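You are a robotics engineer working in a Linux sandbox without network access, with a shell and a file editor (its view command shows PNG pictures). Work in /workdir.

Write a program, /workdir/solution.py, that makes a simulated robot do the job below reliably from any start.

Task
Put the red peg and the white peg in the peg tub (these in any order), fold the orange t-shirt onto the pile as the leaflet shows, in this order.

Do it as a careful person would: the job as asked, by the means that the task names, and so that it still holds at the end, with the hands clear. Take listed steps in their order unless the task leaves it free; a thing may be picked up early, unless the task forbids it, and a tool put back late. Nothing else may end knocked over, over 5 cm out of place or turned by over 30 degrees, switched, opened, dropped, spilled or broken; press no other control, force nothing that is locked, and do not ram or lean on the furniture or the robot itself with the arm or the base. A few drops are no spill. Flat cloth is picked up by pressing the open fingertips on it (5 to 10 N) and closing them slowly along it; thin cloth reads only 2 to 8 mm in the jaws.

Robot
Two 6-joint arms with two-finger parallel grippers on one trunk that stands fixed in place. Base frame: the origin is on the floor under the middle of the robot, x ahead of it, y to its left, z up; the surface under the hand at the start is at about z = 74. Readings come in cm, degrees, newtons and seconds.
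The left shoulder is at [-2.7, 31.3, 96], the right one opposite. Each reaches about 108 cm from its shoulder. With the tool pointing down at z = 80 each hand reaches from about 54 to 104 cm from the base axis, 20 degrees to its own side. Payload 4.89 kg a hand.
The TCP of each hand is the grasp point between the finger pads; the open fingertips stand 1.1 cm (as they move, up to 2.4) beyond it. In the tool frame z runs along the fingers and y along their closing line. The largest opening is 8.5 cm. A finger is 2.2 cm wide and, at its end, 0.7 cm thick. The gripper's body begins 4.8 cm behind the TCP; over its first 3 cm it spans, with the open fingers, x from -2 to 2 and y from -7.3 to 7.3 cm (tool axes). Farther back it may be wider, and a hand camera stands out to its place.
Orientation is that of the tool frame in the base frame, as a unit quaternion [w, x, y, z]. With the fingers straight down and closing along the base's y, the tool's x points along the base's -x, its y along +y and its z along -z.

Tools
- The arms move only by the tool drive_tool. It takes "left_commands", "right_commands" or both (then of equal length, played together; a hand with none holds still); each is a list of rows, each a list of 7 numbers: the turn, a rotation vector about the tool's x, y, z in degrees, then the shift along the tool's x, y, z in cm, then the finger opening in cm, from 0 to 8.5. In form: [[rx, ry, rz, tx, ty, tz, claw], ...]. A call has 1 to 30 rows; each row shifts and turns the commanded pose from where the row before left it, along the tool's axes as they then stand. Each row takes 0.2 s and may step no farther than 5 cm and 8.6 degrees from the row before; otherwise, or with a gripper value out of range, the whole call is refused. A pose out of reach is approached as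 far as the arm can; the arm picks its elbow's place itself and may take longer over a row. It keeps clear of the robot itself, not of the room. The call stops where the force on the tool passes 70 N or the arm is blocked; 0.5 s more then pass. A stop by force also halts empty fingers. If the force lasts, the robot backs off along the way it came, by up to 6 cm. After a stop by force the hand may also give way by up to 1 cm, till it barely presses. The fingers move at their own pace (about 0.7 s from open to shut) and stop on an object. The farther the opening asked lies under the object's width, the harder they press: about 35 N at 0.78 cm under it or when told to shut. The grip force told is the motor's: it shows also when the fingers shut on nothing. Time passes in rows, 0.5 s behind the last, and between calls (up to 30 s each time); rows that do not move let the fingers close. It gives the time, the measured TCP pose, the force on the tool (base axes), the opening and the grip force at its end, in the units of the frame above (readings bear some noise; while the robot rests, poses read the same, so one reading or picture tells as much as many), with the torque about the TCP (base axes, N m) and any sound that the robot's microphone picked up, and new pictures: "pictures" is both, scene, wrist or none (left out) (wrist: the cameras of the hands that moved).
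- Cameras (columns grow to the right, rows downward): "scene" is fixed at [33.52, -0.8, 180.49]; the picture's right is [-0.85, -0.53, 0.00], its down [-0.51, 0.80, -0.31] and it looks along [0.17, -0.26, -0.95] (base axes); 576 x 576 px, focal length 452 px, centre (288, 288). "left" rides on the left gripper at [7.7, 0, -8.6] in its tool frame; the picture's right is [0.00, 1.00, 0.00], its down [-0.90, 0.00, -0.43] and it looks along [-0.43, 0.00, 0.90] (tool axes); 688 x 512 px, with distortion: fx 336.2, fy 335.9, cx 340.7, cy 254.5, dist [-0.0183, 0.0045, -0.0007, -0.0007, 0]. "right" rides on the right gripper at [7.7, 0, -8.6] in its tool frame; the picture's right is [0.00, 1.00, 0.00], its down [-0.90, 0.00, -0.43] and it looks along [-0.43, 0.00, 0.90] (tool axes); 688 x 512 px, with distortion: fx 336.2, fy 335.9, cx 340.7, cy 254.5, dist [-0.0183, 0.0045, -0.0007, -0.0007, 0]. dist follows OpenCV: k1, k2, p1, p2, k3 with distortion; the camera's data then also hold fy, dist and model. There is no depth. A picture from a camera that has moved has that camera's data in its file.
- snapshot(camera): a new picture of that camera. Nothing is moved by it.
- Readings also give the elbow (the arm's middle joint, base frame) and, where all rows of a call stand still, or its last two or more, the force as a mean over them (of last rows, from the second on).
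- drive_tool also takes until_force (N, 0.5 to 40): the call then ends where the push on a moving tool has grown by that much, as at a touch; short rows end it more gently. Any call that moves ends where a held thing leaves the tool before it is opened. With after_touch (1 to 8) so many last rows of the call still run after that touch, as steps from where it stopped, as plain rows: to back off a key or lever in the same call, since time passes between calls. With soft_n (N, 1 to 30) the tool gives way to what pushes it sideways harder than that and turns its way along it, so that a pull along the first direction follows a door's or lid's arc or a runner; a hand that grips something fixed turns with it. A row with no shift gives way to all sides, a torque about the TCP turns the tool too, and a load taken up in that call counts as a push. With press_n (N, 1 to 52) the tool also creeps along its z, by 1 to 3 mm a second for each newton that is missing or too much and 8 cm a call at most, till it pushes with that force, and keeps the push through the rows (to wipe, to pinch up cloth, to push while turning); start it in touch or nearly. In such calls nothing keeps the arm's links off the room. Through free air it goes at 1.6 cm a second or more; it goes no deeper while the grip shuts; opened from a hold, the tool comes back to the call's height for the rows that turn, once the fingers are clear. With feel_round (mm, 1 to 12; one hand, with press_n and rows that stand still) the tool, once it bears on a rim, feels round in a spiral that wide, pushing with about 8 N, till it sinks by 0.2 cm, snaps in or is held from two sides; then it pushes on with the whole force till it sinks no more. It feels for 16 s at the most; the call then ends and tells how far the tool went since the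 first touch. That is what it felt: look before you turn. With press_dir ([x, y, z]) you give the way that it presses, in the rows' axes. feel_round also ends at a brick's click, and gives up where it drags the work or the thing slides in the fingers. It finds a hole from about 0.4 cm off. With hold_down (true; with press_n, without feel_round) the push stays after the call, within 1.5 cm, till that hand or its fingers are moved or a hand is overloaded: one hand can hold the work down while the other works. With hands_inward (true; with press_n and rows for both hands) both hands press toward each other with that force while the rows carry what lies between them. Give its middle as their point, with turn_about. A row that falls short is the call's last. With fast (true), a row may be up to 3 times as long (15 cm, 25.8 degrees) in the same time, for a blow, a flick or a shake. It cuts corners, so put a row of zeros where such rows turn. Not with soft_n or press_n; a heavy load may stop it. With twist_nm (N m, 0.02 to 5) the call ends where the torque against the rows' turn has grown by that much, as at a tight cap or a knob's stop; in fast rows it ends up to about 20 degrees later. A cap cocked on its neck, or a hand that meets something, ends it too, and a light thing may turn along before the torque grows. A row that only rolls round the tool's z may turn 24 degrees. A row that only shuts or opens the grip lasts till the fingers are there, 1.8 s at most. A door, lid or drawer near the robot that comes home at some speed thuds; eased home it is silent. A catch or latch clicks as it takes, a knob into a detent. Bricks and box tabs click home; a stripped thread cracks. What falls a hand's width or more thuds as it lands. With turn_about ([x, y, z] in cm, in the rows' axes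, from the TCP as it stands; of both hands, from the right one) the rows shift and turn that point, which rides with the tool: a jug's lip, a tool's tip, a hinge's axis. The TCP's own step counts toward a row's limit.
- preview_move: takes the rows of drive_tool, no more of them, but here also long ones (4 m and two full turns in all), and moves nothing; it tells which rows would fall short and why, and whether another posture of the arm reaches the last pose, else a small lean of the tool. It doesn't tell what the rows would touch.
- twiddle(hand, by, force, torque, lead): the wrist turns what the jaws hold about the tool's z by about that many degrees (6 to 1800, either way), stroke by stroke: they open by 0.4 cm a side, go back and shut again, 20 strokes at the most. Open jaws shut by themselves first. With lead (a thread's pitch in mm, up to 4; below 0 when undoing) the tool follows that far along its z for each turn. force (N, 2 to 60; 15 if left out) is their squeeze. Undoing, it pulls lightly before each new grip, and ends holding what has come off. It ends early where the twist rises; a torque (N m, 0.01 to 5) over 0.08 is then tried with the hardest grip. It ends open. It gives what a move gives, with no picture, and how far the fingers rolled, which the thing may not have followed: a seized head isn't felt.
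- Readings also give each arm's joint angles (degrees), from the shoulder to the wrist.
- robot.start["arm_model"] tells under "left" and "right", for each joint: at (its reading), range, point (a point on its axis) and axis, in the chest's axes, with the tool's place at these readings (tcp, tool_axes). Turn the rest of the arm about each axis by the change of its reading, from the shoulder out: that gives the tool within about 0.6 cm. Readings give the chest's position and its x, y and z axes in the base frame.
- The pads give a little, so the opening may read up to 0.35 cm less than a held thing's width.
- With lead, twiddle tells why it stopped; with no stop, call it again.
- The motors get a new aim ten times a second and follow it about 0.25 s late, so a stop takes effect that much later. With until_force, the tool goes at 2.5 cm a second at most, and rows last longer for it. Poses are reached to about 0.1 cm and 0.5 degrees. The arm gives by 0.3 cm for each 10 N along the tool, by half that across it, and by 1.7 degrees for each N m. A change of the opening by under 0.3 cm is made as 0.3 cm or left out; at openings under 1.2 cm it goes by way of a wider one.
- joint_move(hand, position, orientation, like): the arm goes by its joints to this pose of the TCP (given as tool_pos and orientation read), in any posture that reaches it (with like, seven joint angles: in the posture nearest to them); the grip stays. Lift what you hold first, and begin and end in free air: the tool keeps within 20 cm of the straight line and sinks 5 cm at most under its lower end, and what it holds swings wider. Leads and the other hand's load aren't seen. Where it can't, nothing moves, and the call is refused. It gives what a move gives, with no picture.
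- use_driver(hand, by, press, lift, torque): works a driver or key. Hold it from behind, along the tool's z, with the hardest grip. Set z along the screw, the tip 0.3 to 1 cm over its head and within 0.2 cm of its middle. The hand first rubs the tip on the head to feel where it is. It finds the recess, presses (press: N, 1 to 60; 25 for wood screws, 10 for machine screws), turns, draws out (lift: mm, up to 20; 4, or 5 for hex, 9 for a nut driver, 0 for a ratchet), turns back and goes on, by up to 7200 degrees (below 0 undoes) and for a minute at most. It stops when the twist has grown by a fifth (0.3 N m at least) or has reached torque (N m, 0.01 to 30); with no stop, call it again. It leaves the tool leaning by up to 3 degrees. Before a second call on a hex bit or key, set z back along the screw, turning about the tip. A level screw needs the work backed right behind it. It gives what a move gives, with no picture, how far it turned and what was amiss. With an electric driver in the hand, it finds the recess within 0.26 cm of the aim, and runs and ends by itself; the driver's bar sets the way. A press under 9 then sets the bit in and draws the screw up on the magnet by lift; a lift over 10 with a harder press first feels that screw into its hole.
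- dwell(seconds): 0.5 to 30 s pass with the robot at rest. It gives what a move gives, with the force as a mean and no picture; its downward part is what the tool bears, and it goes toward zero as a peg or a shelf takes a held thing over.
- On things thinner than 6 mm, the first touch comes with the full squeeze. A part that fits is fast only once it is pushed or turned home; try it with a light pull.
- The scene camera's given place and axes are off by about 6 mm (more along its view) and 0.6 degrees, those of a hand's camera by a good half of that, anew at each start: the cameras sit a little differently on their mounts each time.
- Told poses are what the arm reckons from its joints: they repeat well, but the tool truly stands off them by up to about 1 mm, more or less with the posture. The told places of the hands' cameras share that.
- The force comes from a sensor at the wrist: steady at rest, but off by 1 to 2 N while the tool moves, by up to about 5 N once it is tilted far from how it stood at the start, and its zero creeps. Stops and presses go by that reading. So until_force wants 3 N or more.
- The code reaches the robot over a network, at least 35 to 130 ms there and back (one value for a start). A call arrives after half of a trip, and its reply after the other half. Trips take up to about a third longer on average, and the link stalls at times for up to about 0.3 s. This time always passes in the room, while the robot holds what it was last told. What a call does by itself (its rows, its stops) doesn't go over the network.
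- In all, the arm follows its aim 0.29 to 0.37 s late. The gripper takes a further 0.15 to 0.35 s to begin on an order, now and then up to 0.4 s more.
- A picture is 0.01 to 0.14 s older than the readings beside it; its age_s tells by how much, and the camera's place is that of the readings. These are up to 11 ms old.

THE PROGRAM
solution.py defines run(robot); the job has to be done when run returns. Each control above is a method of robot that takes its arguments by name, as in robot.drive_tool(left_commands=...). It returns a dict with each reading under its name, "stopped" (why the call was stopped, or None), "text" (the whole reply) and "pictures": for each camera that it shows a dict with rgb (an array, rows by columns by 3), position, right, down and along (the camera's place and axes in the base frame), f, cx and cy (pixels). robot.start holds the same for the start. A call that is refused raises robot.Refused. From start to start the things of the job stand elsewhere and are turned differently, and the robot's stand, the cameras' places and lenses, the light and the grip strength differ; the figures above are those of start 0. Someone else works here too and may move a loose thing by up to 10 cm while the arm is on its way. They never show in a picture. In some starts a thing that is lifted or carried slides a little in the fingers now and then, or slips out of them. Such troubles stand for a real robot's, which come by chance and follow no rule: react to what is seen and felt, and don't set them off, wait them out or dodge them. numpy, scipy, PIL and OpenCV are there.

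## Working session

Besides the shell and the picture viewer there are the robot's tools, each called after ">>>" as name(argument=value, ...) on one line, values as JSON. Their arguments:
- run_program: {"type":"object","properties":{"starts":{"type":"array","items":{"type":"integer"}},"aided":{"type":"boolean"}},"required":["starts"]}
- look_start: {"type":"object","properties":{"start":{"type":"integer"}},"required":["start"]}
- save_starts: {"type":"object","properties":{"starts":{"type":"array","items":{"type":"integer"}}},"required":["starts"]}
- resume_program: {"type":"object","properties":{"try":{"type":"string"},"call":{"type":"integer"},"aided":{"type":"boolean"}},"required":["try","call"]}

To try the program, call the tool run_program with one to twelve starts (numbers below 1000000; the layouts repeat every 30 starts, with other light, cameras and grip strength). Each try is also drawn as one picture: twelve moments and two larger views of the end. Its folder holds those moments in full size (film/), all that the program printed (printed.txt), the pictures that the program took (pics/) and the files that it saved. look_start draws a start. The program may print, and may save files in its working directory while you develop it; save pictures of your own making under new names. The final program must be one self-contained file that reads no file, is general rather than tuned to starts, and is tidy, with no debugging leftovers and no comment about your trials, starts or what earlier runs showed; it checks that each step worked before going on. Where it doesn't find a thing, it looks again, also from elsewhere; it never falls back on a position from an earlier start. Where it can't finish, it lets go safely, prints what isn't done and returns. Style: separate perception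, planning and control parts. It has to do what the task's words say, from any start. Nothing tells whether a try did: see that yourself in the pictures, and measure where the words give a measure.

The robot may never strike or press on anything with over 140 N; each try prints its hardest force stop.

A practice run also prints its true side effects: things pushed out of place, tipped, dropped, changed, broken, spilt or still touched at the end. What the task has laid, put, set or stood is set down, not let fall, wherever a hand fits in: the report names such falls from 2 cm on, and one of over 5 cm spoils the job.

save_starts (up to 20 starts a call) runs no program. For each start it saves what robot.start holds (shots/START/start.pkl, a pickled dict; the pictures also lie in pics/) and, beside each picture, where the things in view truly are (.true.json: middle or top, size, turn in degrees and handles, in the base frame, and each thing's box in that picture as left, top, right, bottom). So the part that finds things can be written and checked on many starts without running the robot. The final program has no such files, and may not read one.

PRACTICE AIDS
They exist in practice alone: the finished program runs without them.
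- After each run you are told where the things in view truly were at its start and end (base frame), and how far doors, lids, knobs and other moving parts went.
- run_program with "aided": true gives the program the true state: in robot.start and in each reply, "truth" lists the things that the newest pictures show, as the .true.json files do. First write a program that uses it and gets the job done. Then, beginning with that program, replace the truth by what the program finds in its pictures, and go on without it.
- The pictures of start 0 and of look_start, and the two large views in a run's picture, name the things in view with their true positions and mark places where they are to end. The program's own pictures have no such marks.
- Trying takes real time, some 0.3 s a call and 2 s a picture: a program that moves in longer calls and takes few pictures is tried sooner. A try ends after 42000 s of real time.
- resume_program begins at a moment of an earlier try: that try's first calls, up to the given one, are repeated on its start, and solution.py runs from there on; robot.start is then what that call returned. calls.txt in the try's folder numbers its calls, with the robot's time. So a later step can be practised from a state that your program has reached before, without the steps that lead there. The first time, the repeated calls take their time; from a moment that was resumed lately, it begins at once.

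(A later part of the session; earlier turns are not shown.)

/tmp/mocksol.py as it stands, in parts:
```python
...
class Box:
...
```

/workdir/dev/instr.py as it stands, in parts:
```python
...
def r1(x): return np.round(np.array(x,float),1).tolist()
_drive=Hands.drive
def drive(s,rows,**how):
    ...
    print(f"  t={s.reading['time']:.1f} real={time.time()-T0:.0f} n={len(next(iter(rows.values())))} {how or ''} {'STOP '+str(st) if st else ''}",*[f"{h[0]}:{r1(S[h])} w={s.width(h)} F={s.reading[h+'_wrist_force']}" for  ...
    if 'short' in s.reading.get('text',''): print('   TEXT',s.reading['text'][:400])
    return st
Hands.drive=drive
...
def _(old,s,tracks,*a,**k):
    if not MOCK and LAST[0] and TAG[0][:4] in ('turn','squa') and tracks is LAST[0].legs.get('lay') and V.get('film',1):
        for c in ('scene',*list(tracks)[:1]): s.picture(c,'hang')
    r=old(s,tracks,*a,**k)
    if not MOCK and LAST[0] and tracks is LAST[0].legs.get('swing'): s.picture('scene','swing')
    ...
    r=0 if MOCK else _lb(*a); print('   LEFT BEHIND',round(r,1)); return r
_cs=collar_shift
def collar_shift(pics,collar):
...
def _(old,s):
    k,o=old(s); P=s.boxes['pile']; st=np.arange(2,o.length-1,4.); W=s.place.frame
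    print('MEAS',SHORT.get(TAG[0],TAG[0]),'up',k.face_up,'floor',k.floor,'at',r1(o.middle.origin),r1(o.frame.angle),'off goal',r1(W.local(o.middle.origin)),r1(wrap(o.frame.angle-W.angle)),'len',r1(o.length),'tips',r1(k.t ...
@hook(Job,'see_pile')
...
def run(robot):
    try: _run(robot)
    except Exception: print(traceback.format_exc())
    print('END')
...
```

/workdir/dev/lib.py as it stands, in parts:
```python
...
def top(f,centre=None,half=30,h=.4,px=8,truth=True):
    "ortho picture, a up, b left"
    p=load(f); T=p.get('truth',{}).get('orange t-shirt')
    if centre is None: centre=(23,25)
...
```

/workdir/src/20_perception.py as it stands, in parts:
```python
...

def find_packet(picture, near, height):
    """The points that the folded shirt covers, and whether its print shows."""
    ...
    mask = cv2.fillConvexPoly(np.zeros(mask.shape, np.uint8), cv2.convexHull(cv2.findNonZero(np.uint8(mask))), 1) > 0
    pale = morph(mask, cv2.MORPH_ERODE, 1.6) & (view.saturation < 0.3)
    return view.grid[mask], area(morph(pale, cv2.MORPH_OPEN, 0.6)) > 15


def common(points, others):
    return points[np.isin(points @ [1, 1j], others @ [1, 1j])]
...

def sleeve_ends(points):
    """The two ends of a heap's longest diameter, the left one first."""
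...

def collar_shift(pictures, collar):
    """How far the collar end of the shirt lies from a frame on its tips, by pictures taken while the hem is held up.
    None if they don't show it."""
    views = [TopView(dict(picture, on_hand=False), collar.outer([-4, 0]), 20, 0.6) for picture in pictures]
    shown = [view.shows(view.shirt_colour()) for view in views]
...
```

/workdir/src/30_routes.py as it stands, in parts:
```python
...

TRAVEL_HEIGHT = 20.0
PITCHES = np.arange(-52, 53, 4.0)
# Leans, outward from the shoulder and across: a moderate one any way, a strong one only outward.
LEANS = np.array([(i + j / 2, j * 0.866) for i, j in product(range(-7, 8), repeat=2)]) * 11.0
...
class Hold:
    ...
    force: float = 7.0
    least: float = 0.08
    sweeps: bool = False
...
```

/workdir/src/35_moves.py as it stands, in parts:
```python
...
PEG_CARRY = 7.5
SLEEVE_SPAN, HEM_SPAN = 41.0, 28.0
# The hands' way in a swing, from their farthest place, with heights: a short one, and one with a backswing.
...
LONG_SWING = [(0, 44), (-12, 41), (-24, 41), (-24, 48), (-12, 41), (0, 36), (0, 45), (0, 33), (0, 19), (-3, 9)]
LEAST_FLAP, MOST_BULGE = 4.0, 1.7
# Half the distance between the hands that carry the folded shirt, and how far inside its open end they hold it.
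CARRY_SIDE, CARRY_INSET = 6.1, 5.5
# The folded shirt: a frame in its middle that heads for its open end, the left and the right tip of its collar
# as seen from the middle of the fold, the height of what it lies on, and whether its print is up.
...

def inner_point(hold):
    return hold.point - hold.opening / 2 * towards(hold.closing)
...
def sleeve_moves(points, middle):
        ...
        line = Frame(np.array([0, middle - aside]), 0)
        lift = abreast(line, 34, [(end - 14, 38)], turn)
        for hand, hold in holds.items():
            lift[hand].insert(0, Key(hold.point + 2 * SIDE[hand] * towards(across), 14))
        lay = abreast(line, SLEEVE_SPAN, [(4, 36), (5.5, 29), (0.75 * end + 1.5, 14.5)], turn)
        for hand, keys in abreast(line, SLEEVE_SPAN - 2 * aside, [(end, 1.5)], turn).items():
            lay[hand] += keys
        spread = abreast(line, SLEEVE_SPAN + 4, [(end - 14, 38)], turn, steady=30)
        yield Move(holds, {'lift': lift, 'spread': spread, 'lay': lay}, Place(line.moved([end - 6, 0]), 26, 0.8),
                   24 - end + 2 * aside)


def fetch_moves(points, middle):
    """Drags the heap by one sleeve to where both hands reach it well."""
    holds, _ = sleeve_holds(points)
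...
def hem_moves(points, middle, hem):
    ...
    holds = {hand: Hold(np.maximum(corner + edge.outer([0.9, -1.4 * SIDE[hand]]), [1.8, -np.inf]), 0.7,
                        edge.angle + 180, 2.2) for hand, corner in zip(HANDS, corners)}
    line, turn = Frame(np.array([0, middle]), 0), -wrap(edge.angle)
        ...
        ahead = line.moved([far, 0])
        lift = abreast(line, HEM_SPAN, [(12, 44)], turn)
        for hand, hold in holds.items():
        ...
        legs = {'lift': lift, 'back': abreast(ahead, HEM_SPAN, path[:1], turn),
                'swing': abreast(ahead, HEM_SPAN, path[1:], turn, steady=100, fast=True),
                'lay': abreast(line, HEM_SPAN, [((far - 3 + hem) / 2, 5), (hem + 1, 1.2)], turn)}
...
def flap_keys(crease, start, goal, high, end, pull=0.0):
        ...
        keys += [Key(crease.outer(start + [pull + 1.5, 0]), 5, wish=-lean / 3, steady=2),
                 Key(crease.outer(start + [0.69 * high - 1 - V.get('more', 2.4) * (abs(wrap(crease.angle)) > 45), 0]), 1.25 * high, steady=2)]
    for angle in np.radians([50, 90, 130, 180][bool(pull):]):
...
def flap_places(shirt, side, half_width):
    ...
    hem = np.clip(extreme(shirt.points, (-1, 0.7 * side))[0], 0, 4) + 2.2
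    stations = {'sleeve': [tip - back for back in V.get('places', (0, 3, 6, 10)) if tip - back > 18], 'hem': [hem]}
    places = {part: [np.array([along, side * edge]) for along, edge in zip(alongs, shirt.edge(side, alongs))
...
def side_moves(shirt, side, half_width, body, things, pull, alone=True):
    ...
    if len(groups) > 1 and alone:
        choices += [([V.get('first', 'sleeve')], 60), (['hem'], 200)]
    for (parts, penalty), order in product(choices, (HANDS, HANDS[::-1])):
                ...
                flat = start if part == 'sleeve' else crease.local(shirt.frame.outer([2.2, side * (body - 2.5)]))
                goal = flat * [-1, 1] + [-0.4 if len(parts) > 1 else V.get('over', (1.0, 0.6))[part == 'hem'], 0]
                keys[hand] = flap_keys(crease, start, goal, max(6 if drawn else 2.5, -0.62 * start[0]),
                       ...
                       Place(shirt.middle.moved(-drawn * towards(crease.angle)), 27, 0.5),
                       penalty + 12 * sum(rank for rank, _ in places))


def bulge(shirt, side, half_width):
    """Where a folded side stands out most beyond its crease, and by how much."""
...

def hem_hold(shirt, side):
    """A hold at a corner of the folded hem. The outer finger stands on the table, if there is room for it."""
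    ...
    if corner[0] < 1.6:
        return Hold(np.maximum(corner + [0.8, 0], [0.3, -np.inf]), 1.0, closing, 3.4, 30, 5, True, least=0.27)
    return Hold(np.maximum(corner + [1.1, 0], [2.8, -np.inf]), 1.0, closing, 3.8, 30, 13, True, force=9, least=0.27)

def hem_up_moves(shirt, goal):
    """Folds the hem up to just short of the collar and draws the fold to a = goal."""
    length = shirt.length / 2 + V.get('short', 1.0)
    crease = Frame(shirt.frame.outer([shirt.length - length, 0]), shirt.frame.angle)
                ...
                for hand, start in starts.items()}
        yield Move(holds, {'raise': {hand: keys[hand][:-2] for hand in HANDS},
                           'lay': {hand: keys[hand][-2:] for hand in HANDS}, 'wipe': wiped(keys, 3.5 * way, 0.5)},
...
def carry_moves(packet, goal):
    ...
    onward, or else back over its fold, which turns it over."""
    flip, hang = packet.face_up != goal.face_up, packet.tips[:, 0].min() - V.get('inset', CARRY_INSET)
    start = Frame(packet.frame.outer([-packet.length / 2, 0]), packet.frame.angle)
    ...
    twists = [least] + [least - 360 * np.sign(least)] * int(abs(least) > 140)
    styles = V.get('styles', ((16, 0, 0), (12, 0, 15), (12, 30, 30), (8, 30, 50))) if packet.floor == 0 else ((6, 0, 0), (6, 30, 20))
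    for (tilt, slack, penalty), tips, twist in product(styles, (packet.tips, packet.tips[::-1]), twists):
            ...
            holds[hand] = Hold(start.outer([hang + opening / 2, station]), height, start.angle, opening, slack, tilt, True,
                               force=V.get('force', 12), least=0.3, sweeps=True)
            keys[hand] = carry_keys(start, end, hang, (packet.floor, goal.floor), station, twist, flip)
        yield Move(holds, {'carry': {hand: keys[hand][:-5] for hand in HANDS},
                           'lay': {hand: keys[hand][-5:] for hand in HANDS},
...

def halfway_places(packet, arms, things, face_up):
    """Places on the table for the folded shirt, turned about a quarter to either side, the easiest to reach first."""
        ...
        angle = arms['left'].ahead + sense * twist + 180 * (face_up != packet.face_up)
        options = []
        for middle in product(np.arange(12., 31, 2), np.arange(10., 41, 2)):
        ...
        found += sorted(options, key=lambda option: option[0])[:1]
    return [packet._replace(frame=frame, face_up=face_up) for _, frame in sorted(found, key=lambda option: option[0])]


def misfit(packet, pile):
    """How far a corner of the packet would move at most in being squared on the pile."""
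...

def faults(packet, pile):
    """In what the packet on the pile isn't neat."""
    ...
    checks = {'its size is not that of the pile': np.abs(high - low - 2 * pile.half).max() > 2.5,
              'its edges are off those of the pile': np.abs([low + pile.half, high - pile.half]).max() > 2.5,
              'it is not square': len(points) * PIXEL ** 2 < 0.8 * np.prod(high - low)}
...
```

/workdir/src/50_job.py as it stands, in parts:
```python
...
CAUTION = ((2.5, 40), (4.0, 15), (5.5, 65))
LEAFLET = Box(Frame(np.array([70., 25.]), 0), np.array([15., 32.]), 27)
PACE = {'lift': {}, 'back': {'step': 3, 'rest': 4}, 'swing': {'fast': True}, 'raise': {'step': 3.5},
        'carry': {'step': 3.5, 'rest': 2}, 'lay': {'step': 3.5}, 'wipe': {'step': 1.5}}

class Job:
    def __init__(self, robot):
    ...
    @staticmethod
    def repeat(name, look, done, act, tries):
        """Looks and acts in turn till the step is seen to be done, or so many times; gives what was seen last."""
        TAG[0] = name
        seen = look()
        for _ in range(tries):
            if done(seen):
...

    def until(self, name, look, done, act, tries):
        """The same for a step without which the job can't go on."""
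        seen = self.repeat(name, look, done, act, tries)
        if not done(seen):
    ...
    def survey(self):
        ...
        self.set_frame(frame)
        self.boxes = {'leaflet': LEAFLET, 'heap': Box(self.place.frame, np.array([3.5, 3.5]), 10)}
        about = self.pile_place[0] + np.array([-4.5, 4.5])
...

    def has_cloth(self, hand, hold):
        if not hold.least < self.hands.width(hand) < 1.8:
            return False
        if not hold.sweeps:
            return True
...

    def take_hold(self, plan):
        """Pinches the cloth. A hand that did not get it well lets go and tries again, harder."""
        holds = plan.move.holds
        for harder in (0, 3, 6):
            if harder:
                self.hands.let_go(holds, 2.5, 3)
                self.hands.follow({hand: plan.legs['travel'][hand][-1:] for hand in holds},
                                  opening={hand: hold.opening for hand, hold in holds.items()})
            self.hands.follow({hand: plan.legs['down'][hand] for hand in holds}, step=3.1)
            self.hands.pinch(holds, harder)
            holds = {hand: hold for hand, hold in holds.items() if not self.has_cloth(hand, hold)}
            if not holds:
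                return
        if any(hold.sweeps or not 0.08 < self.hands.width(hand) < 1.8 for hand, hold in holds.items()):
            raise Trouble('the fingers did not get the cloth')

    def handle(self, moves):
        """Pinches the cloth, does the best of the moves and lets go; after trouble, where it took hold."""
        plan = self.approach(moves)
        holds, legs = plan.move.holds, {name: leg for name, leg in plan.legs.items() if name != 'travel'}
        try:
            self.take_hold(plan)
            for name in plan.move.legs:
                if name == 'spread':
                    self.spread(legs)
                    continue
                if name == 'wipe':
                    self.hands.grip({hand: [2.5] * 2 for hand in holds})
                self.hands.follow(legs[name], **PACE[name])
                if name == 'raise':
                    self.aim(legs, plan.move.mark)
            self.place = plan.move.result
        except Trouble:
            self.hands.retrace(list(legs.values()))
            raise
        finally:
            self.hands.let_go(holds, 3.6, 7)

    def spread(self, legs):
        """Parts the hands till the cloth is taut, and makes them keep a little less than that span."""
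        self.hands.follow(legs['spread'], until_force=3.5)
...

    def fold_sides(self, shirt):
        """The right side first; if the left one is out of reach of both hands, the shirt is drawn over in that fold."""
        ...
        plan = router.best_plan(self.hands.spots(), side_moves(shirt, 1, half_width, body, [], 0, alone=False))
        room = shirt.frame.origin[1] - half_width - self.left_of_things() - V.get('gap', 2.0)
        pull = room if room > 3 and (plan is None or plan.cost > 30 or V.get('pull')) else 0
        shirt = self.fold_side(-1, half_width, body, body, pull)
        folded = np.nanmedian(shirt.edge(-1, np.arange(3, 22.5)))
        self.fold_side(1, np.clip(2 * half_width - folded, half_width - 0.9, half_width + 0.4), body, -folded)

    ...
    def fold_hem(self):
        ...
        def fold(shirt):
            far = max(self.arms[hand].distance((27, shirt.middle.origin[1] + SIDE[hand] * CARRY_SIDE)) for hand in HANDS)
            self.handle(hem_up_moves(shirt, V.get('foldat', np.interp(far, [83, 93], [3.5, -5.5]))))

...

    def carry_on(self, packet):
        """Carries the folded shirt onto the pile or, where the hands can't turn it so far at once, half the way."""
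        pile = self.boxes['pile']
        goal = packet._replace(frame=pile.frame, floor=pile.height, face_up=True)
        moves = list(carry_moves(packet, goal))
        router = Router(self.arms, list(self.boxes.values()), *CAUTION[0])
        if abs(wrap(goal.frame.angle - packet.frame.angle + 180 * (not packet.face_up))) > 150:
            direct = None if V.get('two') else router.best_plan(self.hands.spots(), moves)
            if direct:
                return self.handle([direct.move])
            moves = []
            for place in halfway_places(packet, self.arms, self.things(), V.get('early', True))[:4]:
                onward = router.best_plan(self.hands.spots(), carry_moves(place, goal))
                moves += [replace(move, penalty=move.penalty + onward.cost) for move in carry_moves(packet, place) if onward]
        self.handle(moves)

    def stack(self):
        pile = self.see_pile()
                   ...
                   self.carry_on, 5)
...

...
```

```bash
cd /workdir; cat > /tmp/t1.py <<'E'
from lib import *
import re
def edges(p,line,h=0.7):
    "line: frame at fingertips heading the way of the fold; returns crease and far edge distances"
    v=TopView(dict(p,on_hand=False),line.origin,22,h)
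    col=v.shirt_colour()
    m=morph(morph(v.shows(col),cv2.MORPH_CLOSE,0.4),cv2.MORPH_OPEN,0.4)
    bare=v.seen&~m&(v.brightness>0.5*np.median(v.brightness[m]))
    L=line.local(v.grid); out=[[],[]]
    for st in np.arange(-6,6.1,.5):
        row=np.abs(L[...,1]-st)<0.15
        x=L[...,0][row&m]; b=L[...,0][row&bare]
        if len(x)<10: continue
        for k,(e,sg) in enumerate(((x.min(),-1),(x.max(),1))):
            d=sg*(b-e)
            if ((d>0)&(d<1.2)).sum()>=3: out[k].append((st,e))
    return [np.array(o).reshape(-1,2) for o in out]
for run in (14,15):
  for s in starts(run):
    log=open(f'/workdir/runs/{run:03d}_start{s}/log.txt').read()
    # events
    ev=[(m.start(),'M',m) for m in re.finditer(r'MEAS s3t? (\[.*?\]) (\S+) len (\S+) \n\s+left (\[.*?\]) \n\s+right (\[.*?\])',log)]
    ev+=[(m.start(),'P',m) for m in re.finditer(r"plan s3 \S+ cost \S+ pen \S+ (\{.*\}) to",log)]
    ev+=[(m.start(),'X',m) for m in re.finditer(r"picture (\d+) s3x2 (\w+)",log)]
    ev.sort(key=lambda e:e[0]); nan=np.nan
    for i,(_,k,m) in enumerate(ev):
        if k!='X': continue
        M0=[e[2] for e in ev[:i] if e[1]=='M'][-1]; M1=[e[2] for e in ev[i:] if e[1]=='M']; Pl=eval([e[2] for e in ev[:i] if e[1]=='P'][-1].group(1))
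        if not M1: continue
        M1=M1[0]; h=m.group(2); p=load(f'/workdir/runs/{run:03d}_start{s}/p{int(m.group(1)):03d}_s3x2_{h}.pkl')
        if h[0] not in Pl: continue
        F0=Frame(np.array(eval(M0.group(1))),float(M0.group(2))); F1=Frame(np.array(eval(M1.group(1))),float(M1.group(2)))
        a,b,cl=Pl[h[0]]; inner=np.array([a,b])-1.7*towards(cl); loc=F0.local(inner); side=int(np.sign(loc[1]))
        sp=p['spots'][h]; line=Frame(sp[:2]-3*towards(cl+180),cl+180)
        c,f=edges(p,line)
        if len(c)<3: print(run,s,h,'no crease'); continue
        flap=-np.median(c[:,1]); st=F1.local(line.origin)[0]
        Lf,Rt=np.array(eval(M1.group(4))),np.array(eval(M1.group(5))); xs=2+4*np.arange(len(Lf))
        g=lambda A:np.nanmedian(np.interp(np.clip(st+np.arange(-4,4.1,1),2,38),xs,A))
        act=side*g(Lf if side>0 else Rt); wid=g(Lf)-g(Rt)
        print(run,s,'side',side,h[0],'n',len(Pl),'st %4.1f'%st,'pred %4.1f act %4.1f'%(abs(loc[1])-flap,act),'world %4.1f'%(side*F0.local(line.outer([-flap,0]))[1]),'width %4.1f act %4.1f'%(flap+np.median(f[:,1]) if len(f)>2 else nan,wid),len(c),len(f))
E
dev/py /tmp/t1.py 2>&1 | sort -k4,4n -k9,9n | cut -c1-120
```

```text
15 239 side -1 l n 2 st  2.1 pred  9.4 act  8.5 world 23.9 width  nan act 24.5 18 0
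14 187 side -1 l n 2 st  2.4 pred  8.1 act  9.7 world 28.4 width  nan act 23.7 13 2
14 190 side -1 r n 2 st  2.4 pred  8.3 act  9.1 world  9.5 width  nan act 25.1 15 0
14 194 side -1 r n 2 st  2.4 pred  8.6 act  8.3 world  9.8 width  nan act 24.2 17 0
15 230 side -1 l n 2 st  2.5 pred  8.3 act  8.8 world  9.9 width  nan act 24.1 20 1
14 182 side -1 l n 2 st  2.6 pred  8.0 act  9.0 world 22.1 width  nan act 24.9 17 0
14 193 side -1 l n 2 st  2.6 pred  7.5 act  8.6 world 11.4 width  nan act 24.4 17 0
14 197 side -1 r n 2 st  2.6 pred  8.7 act  8.0 world 23.6 width  nan act 24.0 14 0
15 236 side -1 l n 2 st  2.6 pred  8.5 act  8.5 world  9.9 width  nan act 24.0 11 1
14 180 side -1 l n 2 st  2.8 pred  7.8 act  9.1 world 10.2 width  nan act 25.2 19 0
15 222 side -1 r n 2 st  2.8 pred  7.7 act  9.2 world 10.8 width  nan act 25.0 20 1
15 214 side -1 r n 2 st  2.9 pred  7.6 act  9.2 world 10.7 width  nan act 25.2 19 0
15 217 side -1 l n 2 st  2.9 pred  8.9 act 10.0 world 25.1 width  nan act 25.4 17 0
14 184 side -1 r n 2 st  3.0 pred  8.5 act  9.5 world 10.0 width  nan act 25.6 19 0
15 227 side -1 r n 2 st  3.0 pred  9.2 act  9.3 world 23.4 width  nan act 25.3 16 0
14 186 side -1 r n 2 st  3.2 pred  8.7 act  7.8 world  9.9 width  nan act 23.2 17 0
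14 205 side -1 l n 2 st  3.5 pred  8.7 act  9.5 world 23.1 width  nan act 25.3 18 0
15 220 side -1 r n 2 st  3.5 pred 10.8 act  7.6 world  7.5 width  nan act 23.3 18 0
14 181 side -1 l n 2 st  3.6 pred  8.6 act  9.1 world 23.8 width  nan act 24.7 16 0
15 211 side -1 l n 2 st  3.7 pred  9.1 act  8.8 world 23.6 width  nan act 24.4 18 0
14 209 side -1 l n 2 st  3.8 pred  9.7 act  7.9 world 21.6 width  nan act 24.0 18 0
15 210 side -1 l n 2 st  3.8 pred 10.6 act 10.2 world  8.0 width  nan act 24.9 15 0
15 212 side -1 l n 2 st  4.1 pred  8.7 act  7.8 world 24.0 width  nan act 23.2 22 0
14 187 side -1 r n 2 st 28.7 pred  8.7 act 10.5 world 28.2 width 28.5 act 32.7 21 3
14 193 side -1 r n 2 st 29.7 pred  8.5 act  8.0 world 10.1 width  nan act 29.4 25 0
14 194 side -1 l n 2 st 30.5 pred  8.4 act  8.8 world  9.9 width  nan act 27.4 25 0
14 182 side -1 r n 2 st 30.7 pred 11.7 act  8.5 world 19.8 width 24.8 act 28.5 9 3
15 220 side -1 l n 2 st 31.8 pred  9.0 act  8.7 world  9.3 width  nan act 28.5 25 0
15 230 side -1 r n 2 st 31.8 pred  8.5 act  9.5 world  9.6 width  nan act 30.5 25 0
15 236 side -1 r n 2 st 32.2 pred  9.5 act  7.5 world  8.9 width  nan act 27.0 20 0
15 212 side -1 r n 2 st 32.6 pred 12.3 act  8.0 world 20.4 width 21.0 act 30.1 8 5
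14 184 side -1 l n 2 st 32.7 pred  6.4 act  9.9 world 12.0 width  nan act 31.3 25 1
15 222 side -1 l n 2 st 32.7 pred  7.6 act  9.3 world 10.9 width 27.3 act 30.4 25 3
14 180 side -1 r n 2 st 33.0 pred  7.6 act  9.7 world 10.8 width  nan act 31.5 25 2
14 186 side -1 l n 2 st 33.3 pred  8.8 act  8.0 world  9.4 width  nan act 27.7 25 0
15 217 side -1 r n 2 st 33.3 pred  8.2 act 11.5 world 25.5 width 26.3 act 28.7 22 4
14 197 side -1 l n 2 st 33.5 pred 10.0 act  7.7 world 22.4 width  nan act 30.7 16 2
14 209 side -1 r n 2 st 33.6 pred  9.8 act  9.5 world 21.7 width 24.0 act 32.3 25 3
15 214 side -1 l n 2 st 33.9 pred  4.3 act 10.6 world 13.9 width 30.2 act 32.6 13 4
15 239 side -1 r n 2 st 34.1 pred  8.9 act 10.3 world 23.7 width 24.5 act 33.3 25 5
15 227 side -1 l n 2 st 35.0 pred  9.2 act 11.0 world 23.4 width 23.0 act 31.5 12 4
15 210 side -1 r n 2 st 35.4 pred  7.4 act  9.9 world 11.0 width 18.6 act 26.3 24 7
14 190 side -1 l n 2 st 35.5 pred  7.4 act  9.1 world 10.4 width  nan act 31.0 25 2
14 181 right no crease
14 190 left no crease
14 205 right no crease
14 209 left no crease
15 211 right no crease
15 210 side 1 r n 2 st  2.2 pred  8.8 act  9.7 world  9.6 width 18.6 act 15.7 16 12
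15 211 side 1 r n 2 st  2.2 pred 16.3 act 15.4 world 15.0 width  nan act 23.8 11 0
15 217 side 1 l n 2 st  2.3 pred  7.7 act  8.2 world  9.3 width 18.8 act 18.4 15 17
14 209 side 1 r n 2 st  2.6 pred 11.0 act  9.2 world  7.1 width  5.9 act 17.7 17 3
14 209 side 1 r n 2 st  2.6 pred 14.9 act 15.2 world 16.3 width  9.8 act 23.5 20 4
15 211 side 1 r n 2 st  2.6 pred  6.9 act  8.4 world  9.1 width  nan act 17.1 16 2
15 211 side 1 r n 2 st  2.6 pred 13.8 act 15.4 world 17.3 width  4.7 act 23.9 18 9
14 186 side 1 r n 2 st  2.7 pred  8.8 act  8.8 world 10.1 width 18.5 act 16.2 19 16
15 222 side 1 r n 2 st  2.7 pred  8.5 act  8.6 world  9.3 width 18.8 act 18.0 19 8
15 227 side 1 r n 2 st  2.7 pred  7.5 act  8.3 world  9.4 width 18.1 act 17.8 17 5
14 194 side 1 r n 2 st  2.8 pred 10.2 act  8.9 world  8.5 width 17.0 act 17.4 15 17
14 197 side 1 r n 2 st  2.8 pred  8.2 act  9.2 world 10.8 width  nan act 17.4 18 2
14 180 side 1 r n 2 st  2.9 pred  8.6 act  8.0 world  8.8 width 18.0 act 17.4 15 16
14 181 side 1 r n 2 st  2.9 pred 10.4 act  7.4 world  7.6 width  nan act 16.9 19 1
14 193 side 1 r n 2 st  2.9 pred  9.0 act  9.8 world 10.8 width 19.7 act 18.1 17 10
15 214 side 1 r n 2 st  3.0 pred  8.2 act  8.6 world  8.4 width 18.2 act 18.1 19 15
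15 220 side 1 r n 2 st  3.1 pred  9.6 act  8.5 world  9.1 width 17.8 act 16.4 20 12
15 230 side 1 r n 2 st  3.1 pred  8.2 act  7.9 world  8.6 width 16.7 act 17.0 14 18
15 211 side 1 r n 2 st  3.2 pred  5.1 act 13.8 world 25.2 width 15.1 act 22.4 25 11
14 184 side 1 r n 2 st  3.3 pred  6.8 act  8.4 world  9.3 width 18.7 act 18.3 18 16
15 239 side 1 r n 2 st  3.3 pred 13.3 act  5.8 world  6.0 width  nan act 14.5 19 1
14 182 side 1 l n 1 st  3.5 pred  7.6 act  7.3 world  7.7 width 16.5 act 16.3 19 18
14 190 side 1 r n 2 st  3.5 pred  9.4 act  9.4 world  7.8 width 17.4 act 18.6 19 5
15 236 side 1 r n 2 st  3.6 pred  9.8 act 10.2 world  9.7 width 20.0 act 18.5 21 5
14 187 side 1 r n 2 st  4.7 pred 14.2 act  5.4 world  2.2 width  6.2 act 15.2 21 5
15 212 side 1 l n 1 st 26.1 pred  7.5 act 10.8 world 10.1 width 19.5 act 18.6 25 19
14 182 side 1 l n 1 st 26.4 pred  5.5 act  9.4 world 11.1 width 19.9 act 18.3 23 25
14 205 side 1 l n 1 st 26.6 pred  6.2 act  8.4 world  9.3 width 19.1 act 17.9 20 20
14 187 side 1 l n 2 st 28.0 pred  5.7 act  7.6 world 11.1 width 19.8 act 16.4 10 19
15 210 side 1 l n 2 st 29.2 pred  7.6 act  9.9 world 11.6 width 20.0 act 19.3 23 16
15 220 side 1 l n 2 st 31.2 pred  8.9 act  8.8 world  9.9 width 17.3 act 17.3 15 24
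15 211 side 1 l n 2 st 31.3 pred 23.4 act 22.2 world 22.9 width  nan act 31.8 3 0
15 214 side 1 l n 2 st 31.4 pred  6.4 act  9.9 world 10.1 width 20.4 act 20.2 15 15
15 222 side 1 l n 2 st 31.4 pred  7.3 act  9.4 world 10.4 width 19.3 act 18.4 25 20
14 184 side 1 l n 2 st 31.5 pred  5.8 act  8.0 world 10.7 width 20.0 act 18.2 16 15
14 209 side 1 l n 2 st 31.5 pred 29.3 act 23.6 world 21.7 width  nan act 32.0 8 0
14 186 side 1 l n 2 st 31.7 pred  8.1 act  9.7 world 10.9 width 19.1 act 18.4 25 20
14 180 side 1 l n 2 st 31.9 pred  6.9 act  9.0 world 10.7 width 19.8 act 18.6 16 14
15 230 side 1 l n 2 st 32.0 pred  8.0 act  8.3 world  9.5 width 17.7 act 17.4 10 14
14 194 side 1 l n 2 st 32.4 pred  8.3 act  9.8 world 10.4 width 19.8 act 18.8 25 22
15 211 side 1 l n 2 st 32.4 pred 23.5 act 22.6 world 23.3 width  nan act 32.6 7 0
14 197 side 1 l n 2 st 32.5 pred  8.0 act 10.0 world 11.0 width 18.4 act 17.9 16 14
15 227 side 1 l n 2 st 32.5 pred  7.0 act  9.0 world  9.6 width 19.8 act 19.5 16 14
14 181 side 1 l n 2 st 32.8 pred  9.5 act  7.9 world  8.7 width 18.8 act 18.6 21 14
14 193 side 1 l n 2 st 32.9 pred  9.2 act  8.9 world 10.1 width 19.7 act 17.8 16 25
15 211 side 1 l n 2 st 33.1 pred  9.8 act  8.5 world  7.9 width 17.8 act 18.4 15 20
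15 239 side 1 l n 2 st 33.1 pred  6.2 act 11.1 world 12.9 width 23.1 act 21.7 9 21
15 236 side 1 l n 2 st 33.5 pred  9.1 act  9.3 world 10.0 width 18.5 act 18.2 25 24
15 217 side 1 r n 2 st 34.3 pred  8.6 act  9.2 world  8.1 width 19.8 act 19.1 19 9
```

```bash
cd /workdir; cat > /tmp/e1.py <<'E'
from ed import *
# ---- moves
sub(M,"SLEEVE_SPAN, HEM_SPAN = 41.0, 28.0","SLEEVE_SPAN, HEM_SPAN = 40.3, 28.0")
sub(M,"LEAST_FLAP, MOST_BULGE = 4.0, 1.7","LEAST_FLAP = 4.0")
between(M,"        lift = abreast(line, 34,","def fetch_moves",'''        lay = abreast(line, SLEEVE_SPAN, [(4, 36), (5.5, 29), (0.75 * end + 1.5, 14.5)], turn)
        for hand, keys in abreast(line, SLEEVE_SPAN - 2 * aside, [(end, 1.5)], turn).items():
            lay[hand] += keys
        legs = {'rise': {hand: [Key(hold.point + 2 * SIDE[hand] * towards(across), 14)] for hand, hold in holds.items()},
                'lift': abreast(line, 30, [(end - 14, 38)], turn),
                'spread': abreast(line, SLEEVE_SPAN, [(end - 14, 38)], turn, steady=30), 'lay': lay}
        yield Move(holds, legs, Place(line.moved([end - 6, 0]), 26, 0.8), 24 - end + 2 * aside)


''')
sub(M,"edge.angle + 180, 2.2) for hand","edge.angle + 180, 2.2, least=0.17) for hand")
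between(M,"        lift = abreast(line, HEM_SPAN, [(12, 44)], turn)","                'swing':",'''        legs = {'rise': {hand: [Key(hold.point + edge.outer([5, 0]), 14)] for hand, hold in holds.items()},
                'lift': abreast(line, HEM_SPAN, [(12, 44)], turn), 'back': abreast(ahead, HEM_SPAN, path[:1], turn),
''')
sub(M," - 1 - V.get('more', 2.4) * (abs"," - 1 - 2.4 * (abs")
sub(M,"for back in V.get('places', (0, 3, 6, 10)) if","for back in (0, 3, 6, 10) if")
sub(M,"([V.get('first', 'sleeve')], 60)","(['sleeve'], 60)")
sub(M,"goal = flat * [-1, 1] + [-0.4 if len(parts) > 1 else V.get('over', (1.0, 0.6))[part == 'hem'], 0]",
      "over = 0.8 if len(parts) == 1 else 0.7 if part == 'sleeve' and side < 0 else -0.4\n                goal = flat * [-1, 1] + [over, 0]")
sub(M,"                       penalty + 12 * sum(rank for rank, _ in places))","                       penalty + 12 * sum(rank for rank, _ in places), mark=crease)")
between(M,"def bulge(","def hem_hold","")
sub(M,"True, least=0.27)","True, least=0.2)"); sub(M,"force=9, least=0.27)","force=9, least=0.2)")
sub(M,"V.get('short', 1.0)","V.get('short', 1.6)")
between(M,"        yield Move(holds, {'carry': {hand: keys[hand][:-5]","def halfway_places",'''        legs = {name: {hand: keys[hand][part] for hand in HANDS}
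                for name, part in (('carry', np.s_[:-5]), ('touch', np.s_[-5:-2]), ('lay', np.s_[-2:]))}
        yield Move(holds, dict(legs, wipe=wiped(keys, 5.5 * towards(end.angle), -0.3)),
                   Place(goal.frame, 18, goal.floor + 1.3), penalty, mark=end)


''')
between(M,"def halfway_places","        options = []",'''def halfway_places(packet, arms, things):
    """Frames on the table for the folded shirt, turned about a quarter to either side, the easiest to reach first."""
    half = np.array([packet.length / 2, 10])
    rim = np.array([(x, y) for x in (-1, 0, 1, 1.45) for y in (-1, 0, 1)]) * half
    found = []
    for angle in arms['left'].ahead + np.array([75, 90, 105, -75, -90, -105]):
''')
sub(M,"return [packet._replace(frame=frame, face_up=face_up) for _, frame in sorted","return [frame for _, frame in sorted")
# ---- perception
between(P,"def collar_shift","    views = [",'''def side_edges(view, mask, frame, stations):
    """Where the cloth ends to the right and to the left of a frame's first axis, about some stations along it;
    nan where that is hidden or out of the picture."""
    local = frame.local(view.grid)
    bare = view.seen & ~mask & (view.brightness > 0.25 * np.median(view.brightness[mask]))
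    found = ([], [])
    for station in stations:
        row = np.abs(local[..., 0] - station) < 0.75 * PIXEL
        cloth, beside = local[row & mask, 1], local[row & bare, 1]
        for side, edges in zip((-1, 1), found) if len(cloth) > 20 else ():
            edge = (side * cloth).max()
            if np.count_nonzero(np.abs(side * beside - edge - 0.6) < 0.6) > 3:
                edges.append(side * edge)
    return np.array([np.median(edges) if len(edges) > 2 else np.nan for edges in found])


def close_view(picture, centre, height):
    """A map from a hand that holds the shirt, and the shirt's mask in it; None if it shows too little of the shirt."""
    view = TopView(dict(picture, on_hand=False), centre, 20, height)
    mask = morph(morph(view.shows(view.shirt_colour()), cv2.MORPH_CLOSE, 0.4), cv2.MORPH_OPEN, 0.4)
    return (view, mask) if area(mask) > 40 else None


def strip_width(picture, line):
    """How wide the shirt is about the origin of a frame that runs along it; nan if the picture doesn't show that."""
    found = close_view(picture, line.origin, 0.9)
    return np.ptp(side_edges(*found, line, np.arange(-6, 6.1, 0.5))) if found else np.nan


def fold_offset(pictures, fold, height, width):
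    """How far to the left of a frame the fold of the hanging shirt has touched down; nan if no picture shows that."""
    edges = [(np.nan, np.nan)]
    for view, mask in filter(None, (close_view(picture, fold.origin, height) for picture in pictures)):
        local = fold.local(view.grid)
        mask &= (np.abs(local - [1, 0]) < [7, 16]).all(-1)
        if area(mask) > 20:
            near = np.percentile(local[mask, 0], 3)
            edges.append(side_edges(view, mask, fold, near + np.arange(1, 3.1, 0.4)))
    middles = [np.mean(edge[np.isfinite(edge)]) + side * width / 2
               for side, edge in zip((1, -1), np.transpose(edges)) if np.isfinite(edge).any()]
    return np.mean(middles) if middles and np.ptp(middles) < 3.5 else np.nan


def collar_shift(pictures, collar):
    """How far the collar end of the shirt lies from a frame on its tips, by pictures taken while the hem is held up.
    None if they don't show it."""
''')
sub(P,"def find_packet(",'''def shows_print(view, mask):
    pale = morph(mask, cv2.MORPH_ERODE, 1.6) & (view.saturation < 0.3)
    return area(morph(pale, cv2.MORPH_OPEN, 0.6)) > 15


def find_packet(''')
between(P,"    pale = morph(mask, cv2.MORPH_ERODE, 1.6) & (view.saturation < 0.3)\n    return view.grid","def common","    return view.grid[mask], shows_print(view, mask)\n\n\n")
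E
dev/py /tmp/e1.py; sed -n '/^def find_shirt/,/^def common/p' src/20_perception.py
```

```text
def find_shirt(picture, near, height):
    """The points that the shirt covers, if it is all in view."""
    view = TopView(picture, near, 38, height)
    mask = view.patch(view.shirt_colour(), 150)
    return view.grid[mask] if mask is not None and view.whole(mask) else None


def shows_print(view, mask):
    pale = morph(mask, cv2.MORPH_ERODE, 1.6) & (view.saturation < 0.3)
    return area(morph(pale, cv2.MORPH_OPEN, 0.6)) > 15


def find_packet(picture, near, height):
    """The points that the folded shirt covers, and whether its print shows."""
    view = TopView(picture, near, 38, height)
    mask = view.patch(view.shirt_colour(), 150)
    if mask is None or not view.whole(mask):
        return None
    mask = cv2.fillConvexPoly(np.zeros(mask.shape, np.uint8), cv2.convexHull(cv2.findNonZero(np.uint8(mask))), 1) > 0
    return view.grid[mask], shows_print(view, mask)


def common(points, others):
```

```bash
cd /workdir; cat > /tmp/e2.py <<'E'
from ed import *
sub(P,"def find_packet(",'''def find_print(picture, near):
    """Whether the print shows on the spread shirt; None if the shirt doesn't."""
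    view = TopView(picture, near, 38, 0.4)
    mask = view.patch(view.shirt_colour(), 150)
    return None if mask is None else shows_print(view, mask)


def find_packet(''')
sub(P,"def sleeve_ends(",'''def is_heap(points):
    return np.ptp(points[:, 1]) < 35 and len(points) * PIXEL ** 2 < 1000


def sleeve_ends(''')
between(J,"PACE = {","class Job",'''PACE = {'rise': {}, 'lift': {}, 'spread': {'until_force': 3}, 'back': {'step': 3, 'rest': 4}, 'swing': {'fast': True},
        'raise': {'step': 3.5}, 'carry': {'step': 3.5, 'rest': 2}, 'touch': {'step': 3.5}, 'lay': {'step': 3.5},
        'wipe': {'step': 1.5}}


''')
between(J,"    def take_hold(","    def fold_sides(",'''    def take_hold(self, plan):
        """Pinches the cloth. A hand that did not get it well lets go and tries again, harder."""
        holds = plan.move.holds
        for harder in (0, 3, 6):
            if harder:
                self.hands.let_go(holds, 2.5, 3)
                self.hands.follow({hand: plan.legs['travel'][hand][-1:] for hand in holds},
                                  opening={hand: hold.opening for hand, hold in holds.items()})
            self.hands.follow({hand: plan.legs['down'][hand] for hand in holds}, step=3.1)
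            self.hands.pinch(holds, harder)
            if any(self.hands.width(hand) > 1.9 for hand in holds):
                raise Trouble('the fingers got more than the shirt')
            holds = {hand: hold for hand, hold in holds.items() if not self.has_cloth(hand, hold)}
            if not holds:
                return
        if any(hold.sweeps or self.hands.width(hand) < NO_CLOTH for hand, hold in holds.items()):
            raise Trouble('the fingers did not get the cloth')

    def handle(self, moves, **checks):
        """Pinches the cloth, does the best of the moves and lets go; after trouble, where it took hold.
        A check is made after the leg of its name, and may change the legs that are still to come."""
        plan = self.approach(moves)
        holds, legs = plan.move.holds, {name: leg for name, leg in plan.legs.items() if name != 'travel'}
        try:
            self.take_hold(plan)
            for name in plan.move.legs:
                if name == 'wipe':
                    self.hands.grip({hand: [2.5] * 2 for hand in holds})
                self.hands.follow(legs[name], **PACE[name])
                if name != 'lay' and any(self.hands.width(hand) < NO_CLOTH for hand in holds):
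                    raise Trouble('the cloth slipped out')
                if name in checks:
                    checks[name](plan.move, legs)
            self.place = plan.move.result
        except Trouble:
            self.hands.retrace(list(legs.values()))
            raise
        finally:
            self.hands.let_go(holds, 3.6, 7)

    def keep_span(self, _, legs):
        """Makes the hands keep a little less than the span at which they stopped."""
        spots = self.hands.spots()
        more = spots['left'][1] - spots['right'][1] - 0.5 - SLEEVE_SPAN
        legs['lay'] = shifted(legs['lay'], {hand: [0, SIDE[hand] * more / 2] for hand in HANDS})

    def narrow_strip(self, move, legs):
        """Draws the flap on where the folded shirt is still wider than the pile."""
        way, more = towards(move.mark.angle), {}
        for hand, spot in self.hands.spots(move.holds).items():
            width = strip_width(self.hands.picture(hand), Frame(spot[:2], move.mark.angle + 90))
            more[hand] = np.clip(2 * np.nan_to_num(width - 2 * self.boxes['pile'].half[1] - 0.8), 0, 4.5) * way
        if np.abs(list(more.values())).max() > 0.6:
            self.hands.follow({hand: spots[-1:] for hand, spots in shifted(legs['lay'], more).items()}, **PACE['wipe'])
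            legs['wipe'] = shifted(legs['wipe'], more)

    def aim_hem(self, move, legs):
        """Shifts the rest of the hem's way by as much as the collar lies off its mark."""
        shift = collar_shift([self.hands.picture(hand) for hand in HANDS], move.mark)
        for name in ('lay', 'wipe') if shift is not None else ():
            legs[name] = shifted(legs[name], dict.fromkeys(HANDS, shift))

    def hang_straight(self, move, legs):
        """If the fold has touched down to one side, lifts it, tilts the line of the hands and lowers it anew."""
        floor, width = move.result.height - PACKET_HEIGHT, 2 * self.boxes['pile'].half[1]
        for _ in range(3):
            offset = fold_offset([self.hands.picture(hand) for hand in HANDS], move.mark, floor + 1.0, width)
            if not 0.7 < abs(offset) < 6:
                return
            self.hands.follow({hand: spots[::-1] for hand, spots in legs['touch'].items()}, **PACE['touch'])
            legs.update(levelled(legs, move.mark, floor, np.clip(offset, -3, 3)))
            self.hands.follow({hand: spots[:1] for hand, spots in legs['touch'].items()}, **PACE['carry'])
            self.hands.follow(legs['touch'], **PACE['touch'])

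    def open_heap(self, points):
        self.boxes['heap'] = Box(Frame(points.mean(0), 0), *HEAP_SIZE)
        self.handle([*sleeve_moves(points, self.middle),
                     *(replace(move, penalty=60) for move in fetch_moves(points, self.middle))], spread=self.keep_span)
        del self.boxes['heap']

    def lay_flat(self):
        """Opens the heap and swings the shirt out till it lies smooth, or at last with no more than a pleat."""
        def see():
            return common(*(self.see_shirt((hand,)) for hand in HANDS)) if 'heap' in self.boxes else self.see_shirt()

        def is_flat(points, slack=0.0):
            try:
                return Outline(points, 0, 22.5).lies_open(slack)
            except Trouble:
                return False

        def shake_out(points):
            TAG[0] = 'spreading the sleeves' if is_heap(points) else 'laying the shirt flat'
            if is_heap(points):
                return self.open_heap(points)
            self.boxes.pop('heap', None)
            reach = min(arm.distance((36, self.middle + 10)) for arm in self.arms.values())
            return self.handle(hem_moves(points, self.middle, np.interp(reach, [97, 102, 108], [4.6, 3.5, 2.2])))

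        points = self.repeat('laying the shirt flat', see, is_flat, shake_out, 4)
        points = self.until('laying the shirt flat', see, lambda seen: is_flat(seen, 1.0), shake_out, 3, points)
        near = points.mean(0)
        if self.look('shirt', lambda picture: find_print(picture, near), *self.place[:1] and (self.place.frame.origin, self.place.radius)):
            raise Trouble('the shirt has come to lie print up')
        return Outline(points, 0, 22.5)

    def fold_side(self, side, half_width, body, guide, pull=0.0, **checks):
        """Folds one side in, going by the other side, which lies so far to the left of the middle line."""
        def fold(shirt):
            self.handle(side_moves(shirt, side, half_width, body, self.things(), pull), **checks)

        return self.until('folding a side in', lambda: self.measure(22.5, guide),
                          lambda shirt: not flap_places(shirt, side, half_width), fold, 4)

''')
sub(J,"        near = points.mean(0)\n        if self.look('shirt', lambda picture: find_print(picture, near), *self.place[:1] and (self.place.frame.origin, self.place.radius)):",
 "        near = self.place.frame.origin\n        if self.look('shirt', lambda picture: find_print(picture, near), near, *self.place[1:]):")
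between(J,"    def has_cloth(","        if not hold.sweeps:",'''    def has_cloth(self, hand, hold):
        if self.hands.width(hand) < hold.least:
            return False
''')
sub(J,"""    def repeat(name, look, done, act, tries):""","""    def repeat(name, look, done, act, tries, seen=None):""")
sub(J,"        seen = look()\n        for _ in range(tries):","        seen = look() if seen is None else seen\n        for _ in range(tries):")
sub(J,"def until(self, name, look, done, act, tries):","def until(self, name, look, done, act, tries, seen=None):")
sub(J,"seen = self.repeat(name, look, done, act, tries)","seen = self.repeat(name, look, done, act, tries, seen)")
sub(J,"Box(self.place.frame, np.array([3.5, 3.5]), 10)}","Box(self.place.frame, *HEAP_SIZE)}")
sub(J,"LEAFLET = Box(","HEAP_SIZE = np.array([3.5, 3.5]), 10\nLEAFLET = Box(")
sub(J," - V.get('gap', 2.0)"," - 2")
sub(J," or plan.cost > 30 or V.get('pull'))"," or plan.cost > 30)")
sub(J,"half_width + 0.4), body, -folded)","half_width + 0.4), body, -folded,\n                       lay=self.narrow_strip)")
sub(J,"self.handle(hem_up_moves(shirt, V.get('foldat', np.interp(far, [83, 93], [3.5, -5.5]))))","self.handle(hem_up_moves(shirt, np.interp(far, [83, 93], [3.5, -5.5])), hoist=self.aim_hem)")
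sub(J,"'raise': {'step'","'hoist': {'step'"); sub(M,"{'raise': {hand","{'hoist': {hand")
between(J,"    def carry_on(","    def fold_shirt",'''    def carry_on(self, packet):
        """Carries the folded shirt onto the pile or, where the hands can't turn it so far at once, half the way."""
        def best(begin, end):
            return router.best_plan(self.hands.spots(), carry_moves(begin, end))

        pile = self.boxes['pile']
        goal = packet._replace(frame=pile.frame, floor=pile.height, face_up=True)
        router = Router(self.arms, list(self.boxes.values()), *CAUTION[0])
        direct = None if V.get('two') and not packet.face_up else best(packet, goal)
        ways = [(direct.cost, goal)] if direct else []
        for (face_up, penalty), frame in product({True: 10, packet.face_up: 10 if packet.face_up else 35}.items(),
                                                 halfway_places(packet, self.arms, self.things())[:5]):
            cost = min([cost for cost, _ in ways], default=np.inf)
            place = packet._replace(frame=frame, floor=0.0, face_up=face_up)
            onward = cost > penalty + 35 and not packet.floor and best(place, goal)
            first = onward and penalty + onward.cost < cost and best(packet, place)
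            if first:
                ways.append((penalty + onward.cost + first.cost, place))
        if not ways:
            raise Trouble('it is out of reach')
        self.handle(carry_moves(packet, min(ways, key=lambda way: way[0])[1]), touch=self.hang_straight)

    def stack(self):
        pile = self.see_pile()
        seen = self.until('turning the shirt over', self.see_packet, lambda seen: seen[0].face_up and seen[0].floor,
                          lambda seen: self.carry_on(seen[0]), 5)
        _, shirt = self.repeat('squaring the shirt', self.see_packet, lambda seen: edge_misfit(seen[1], pile) < 2.3,
                               lambda seen: self.carry_on(seen[0]), 2, seen)
        if faults(shirt, pile):
            raise Trouble('the shirt is folded, but ' + ' and '.join(faults(shirt, pile)))

''')
sub(J,"        self.open_heap()\n","")
sub(J,"- V.get('mid', 64))","- 64)")
sub(M,"def inner_point(",'''def shifted(leg, shifts):
    """A planned leg with each hand's spots moved level by that hand's shift."""
    return {hand: spots + [*shifts[hand], 0, 0, 0, 0] for hand, spots in leg.items()}


def inner_point(''')
sub(M,"def halfway_places(",'''def levelled(legs, fold, floor, offset):
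    """The legs that lay the folded shirt, for one whose fold hangs so far to the left of its frame:
    the hand on that side holds nearer to the fold than was meant, the other farther from it."""
    changed = {name: {} for name in ('touch', 'lay', 'wipe')}
    for name, hand in product(changed, HANDS):
        hang, station = fold.local(legs['lay'][hand][-1, :2])
        spots = legs[name][hand].copy()
        spots[:, :3] -= station * offset / hang ** 2 * (spots[:, :3] - [*fold.outer([0, station]), floor])
        changed[name][hand] = spots
    return changed


def halfway_places(''')
sub(M,"goal.floor + 1.3), penalty, mark=end)","goal.floor + PACKET_HEIGHT), penalty, mark=end)")
sub(M,"CARRY_SIDE, CARRY_INSET = 6.1, 5.5","CARRY_SIDE, CARRY_INSET = 6.1, 5.5\nPACKET_HEIGHT = 1.3")
sub(M,"(('carry', np.s_[:-5]), ('touch', np.s_[-5:-2])","(('carry', np.s_[:-5]), ('touch', np.s_[-6:-2])")
between(M,"def misfit(","def faults",'''def edge_misfit(packet, pile):
    """How far an edge of the packet lies off that of the pile at most."""
    points = pile.frame.local(packet.frame.outer(packet.points))
    return float(np.abs([points.min(0) + pile.half, points.max(0) - pile.half]).max())


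''')
sub(M,"np.abs([low + pile.half, high - pile.half]).max() > 2.5","edge_misfit(packet, pile) > 2.5")
sub(M,"V.get('inset', CARRY_INSET)","CARRY_INSET"); sub(M,"V.get('styles', ((16, 0, 0), (12, 0, 15), (12, 30, 30), (8, 30, 50)))","((16, 0, 0), (12, 0, 15), (12, 30, 30), (8, 30, 50))"); sub(M,"V.get('force', 12)","12")
sub(R,"    least: float = 0.08","    least: float = NO_CLOTH")
sub(R,"TRAVEL_HEIGHT = 20.0","TRAVEL_HEIGHT = 20.0\n# Shut fingers that read less than this hold nothing.\nNO_CLOTH = 0.07")
# instr
sub(I,"    if 'short' in s.reading.get('text',''): print('   TEXT',s.reading['text'][:400])\n","    if time.time()-T0>CAP and not MOCK: raise Cap()\n")
sub(I,"_drive=Hands.drive","CAP=9300\nclass Cap(Exception): pass\n_drive=Hands.drive")
sub(I,"    except Exception: print(traceback","    except Cap: print('CAPPED')\n    except Exception: print(traceback")
sub(I,"r1(misfit(o,P))","r1(edge_misfit(o,P))")
between(I,"    if not MOCK and LAST[0] and TAG[0][:4] in ('turn'","    r=old(s,tracks","")
sub(I,"_cs=collar_shift",'''_sw=strip_width
def strip_width(*a):
    r=np.nan if MOCK else _sw(*a); print('STRIP',round(r,1)); return r
_fo=fold_offset
def fold_offset(pics,fold,*a):
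    r=eval(V.get('fo','np.nan')) if MOCK else _fo(pics,fold,*a); print('FOLD',r1(fold.origin),r1(fold.angle),'offset',round(r,1),'each',[] if MOCK else [round(_fo([p],fold,*a),1) for p in pics]); return r
_cs=collar_shift''')
E
dev/py /tmp/e2.py; grep -n "V.get\|misfit" src/*.py; echo "VAR={}" > dev/var.py
cat > /tmp/t2.py <<'E'
from lib import *
for run in (13,14,15):
  out=[]
  for s in starts(run):
    fs=pk(run,s,'s3_*')
    if not fs: continue
    p=load(fs[0]); v=TopView(p,np.array([25,22.]),38,.4); m=v.patch(v.shirt_colour(),150)
    pale = morph(m, cv2.MORPH_ERODE, 1.6) & (v.saturation < 0.3)
    h=load(pk(run,s,'s1_*')[0]); pts=find_shirt(h,h['truth']['orange t-shirt']['centre'][:2],.8)
    h2=pk(run,s,'s2_*'); q=find_shirt(load(h2[0]),np.array([18,22.]),.8) if h2 else None
    out.append(f"{s}:{area(morph(pale, cv2.MORPH_OPEN, 0.6)):.0f}/{area(m):.0f} heap {len(pts)*.04 if pts is not None else 0:.0f},{np.ptp(pts[:,1]) if pts is not None else 0:.0f} spread {len(q)*.04 if q is not None else 0:.0f},{np.ptp(q[:,1]) if q is not None else 0:.0f}")
  print(*out,sep='\n')
E
dev/py /tmp/t2.py
```

```text
src/35_moves.py:185:    length = shirt.length / 2 + V.get('short', 1.6)
src/35_moves.py:269:def edge_misfit(packet, pile):
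src/35_moves.py:280:              'its edges are off those of the pile': edge_misfit(packet, pile) > 2.5,
src/50_job.py:374:        direct = None if V.get('two') and not packet.face_up else best(packet, goal)
src/50_job.py:392:        _, shirt = self.repeat('squaring the shirt', self.see_packet, lambda seen: edge_misfit(seen[1], pile) < 2.3,
150:0/1429 heap 302,22 spread 625,45
151:0/1366 heap 292,19 spread 660,45
152:0/1371 heap 284,21 spread 462,44
163:0/1409 heap 296,23 spread 569,44
164:0/1361 heap 291,24 spread 595,44
167:0/1371 heap 282,24 spread 573,43
168:0/1295 heap 301,19 spread 544,44
170:0/1387 heap 287,24 spread 558,43
175:0/1379 heap 303,20 spread 548,45
179:0/1401 heap 302,24 spread 629,45
180:0/1453 heap 299,22 spread 606,44
181:0/1404 heap 288,19 spread 604,47
182:0/1338 heap 284,21 spread 590,42
184:0/1386 heap 302,22 spread 610,45
186:0/1321 heap 295,23 spread 580,44
187:0/1288 heap 285,18 spread 576,44
190:0/1478 heap 300,23 spread 615,44
193:0/1391 heap 292,23 spread 587,44
194:0/1340 heap 298,24 spread 602,44
197:0/1410 heap 289,24 spread 594,43
205:0/1437 heap 298,20 spread 582,45
209:0/1346 heap 292,23 spread 591,44
210:73/1241 heap 278,21 spread 754,36
211:0/1368 heap 285,19 spread 832,45
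212:0/1396 heap 295,22 spread 515,43
214:0/1413 heap 298,21 spread 587,44
217:0/1253 heap 285,18 spread 584,43
220:0/1334 heap 283,22 spread 823,45
222:0/1380 heap 292,20 spread 821,46
227:0/1428 heap 294,24 spread 637,45
230:0/1345 heap 287,24 spread 568,43
236:0/1343 heap 285,19 spread 587,43
239:0/1390 heap 299,24 spread 650,44
```

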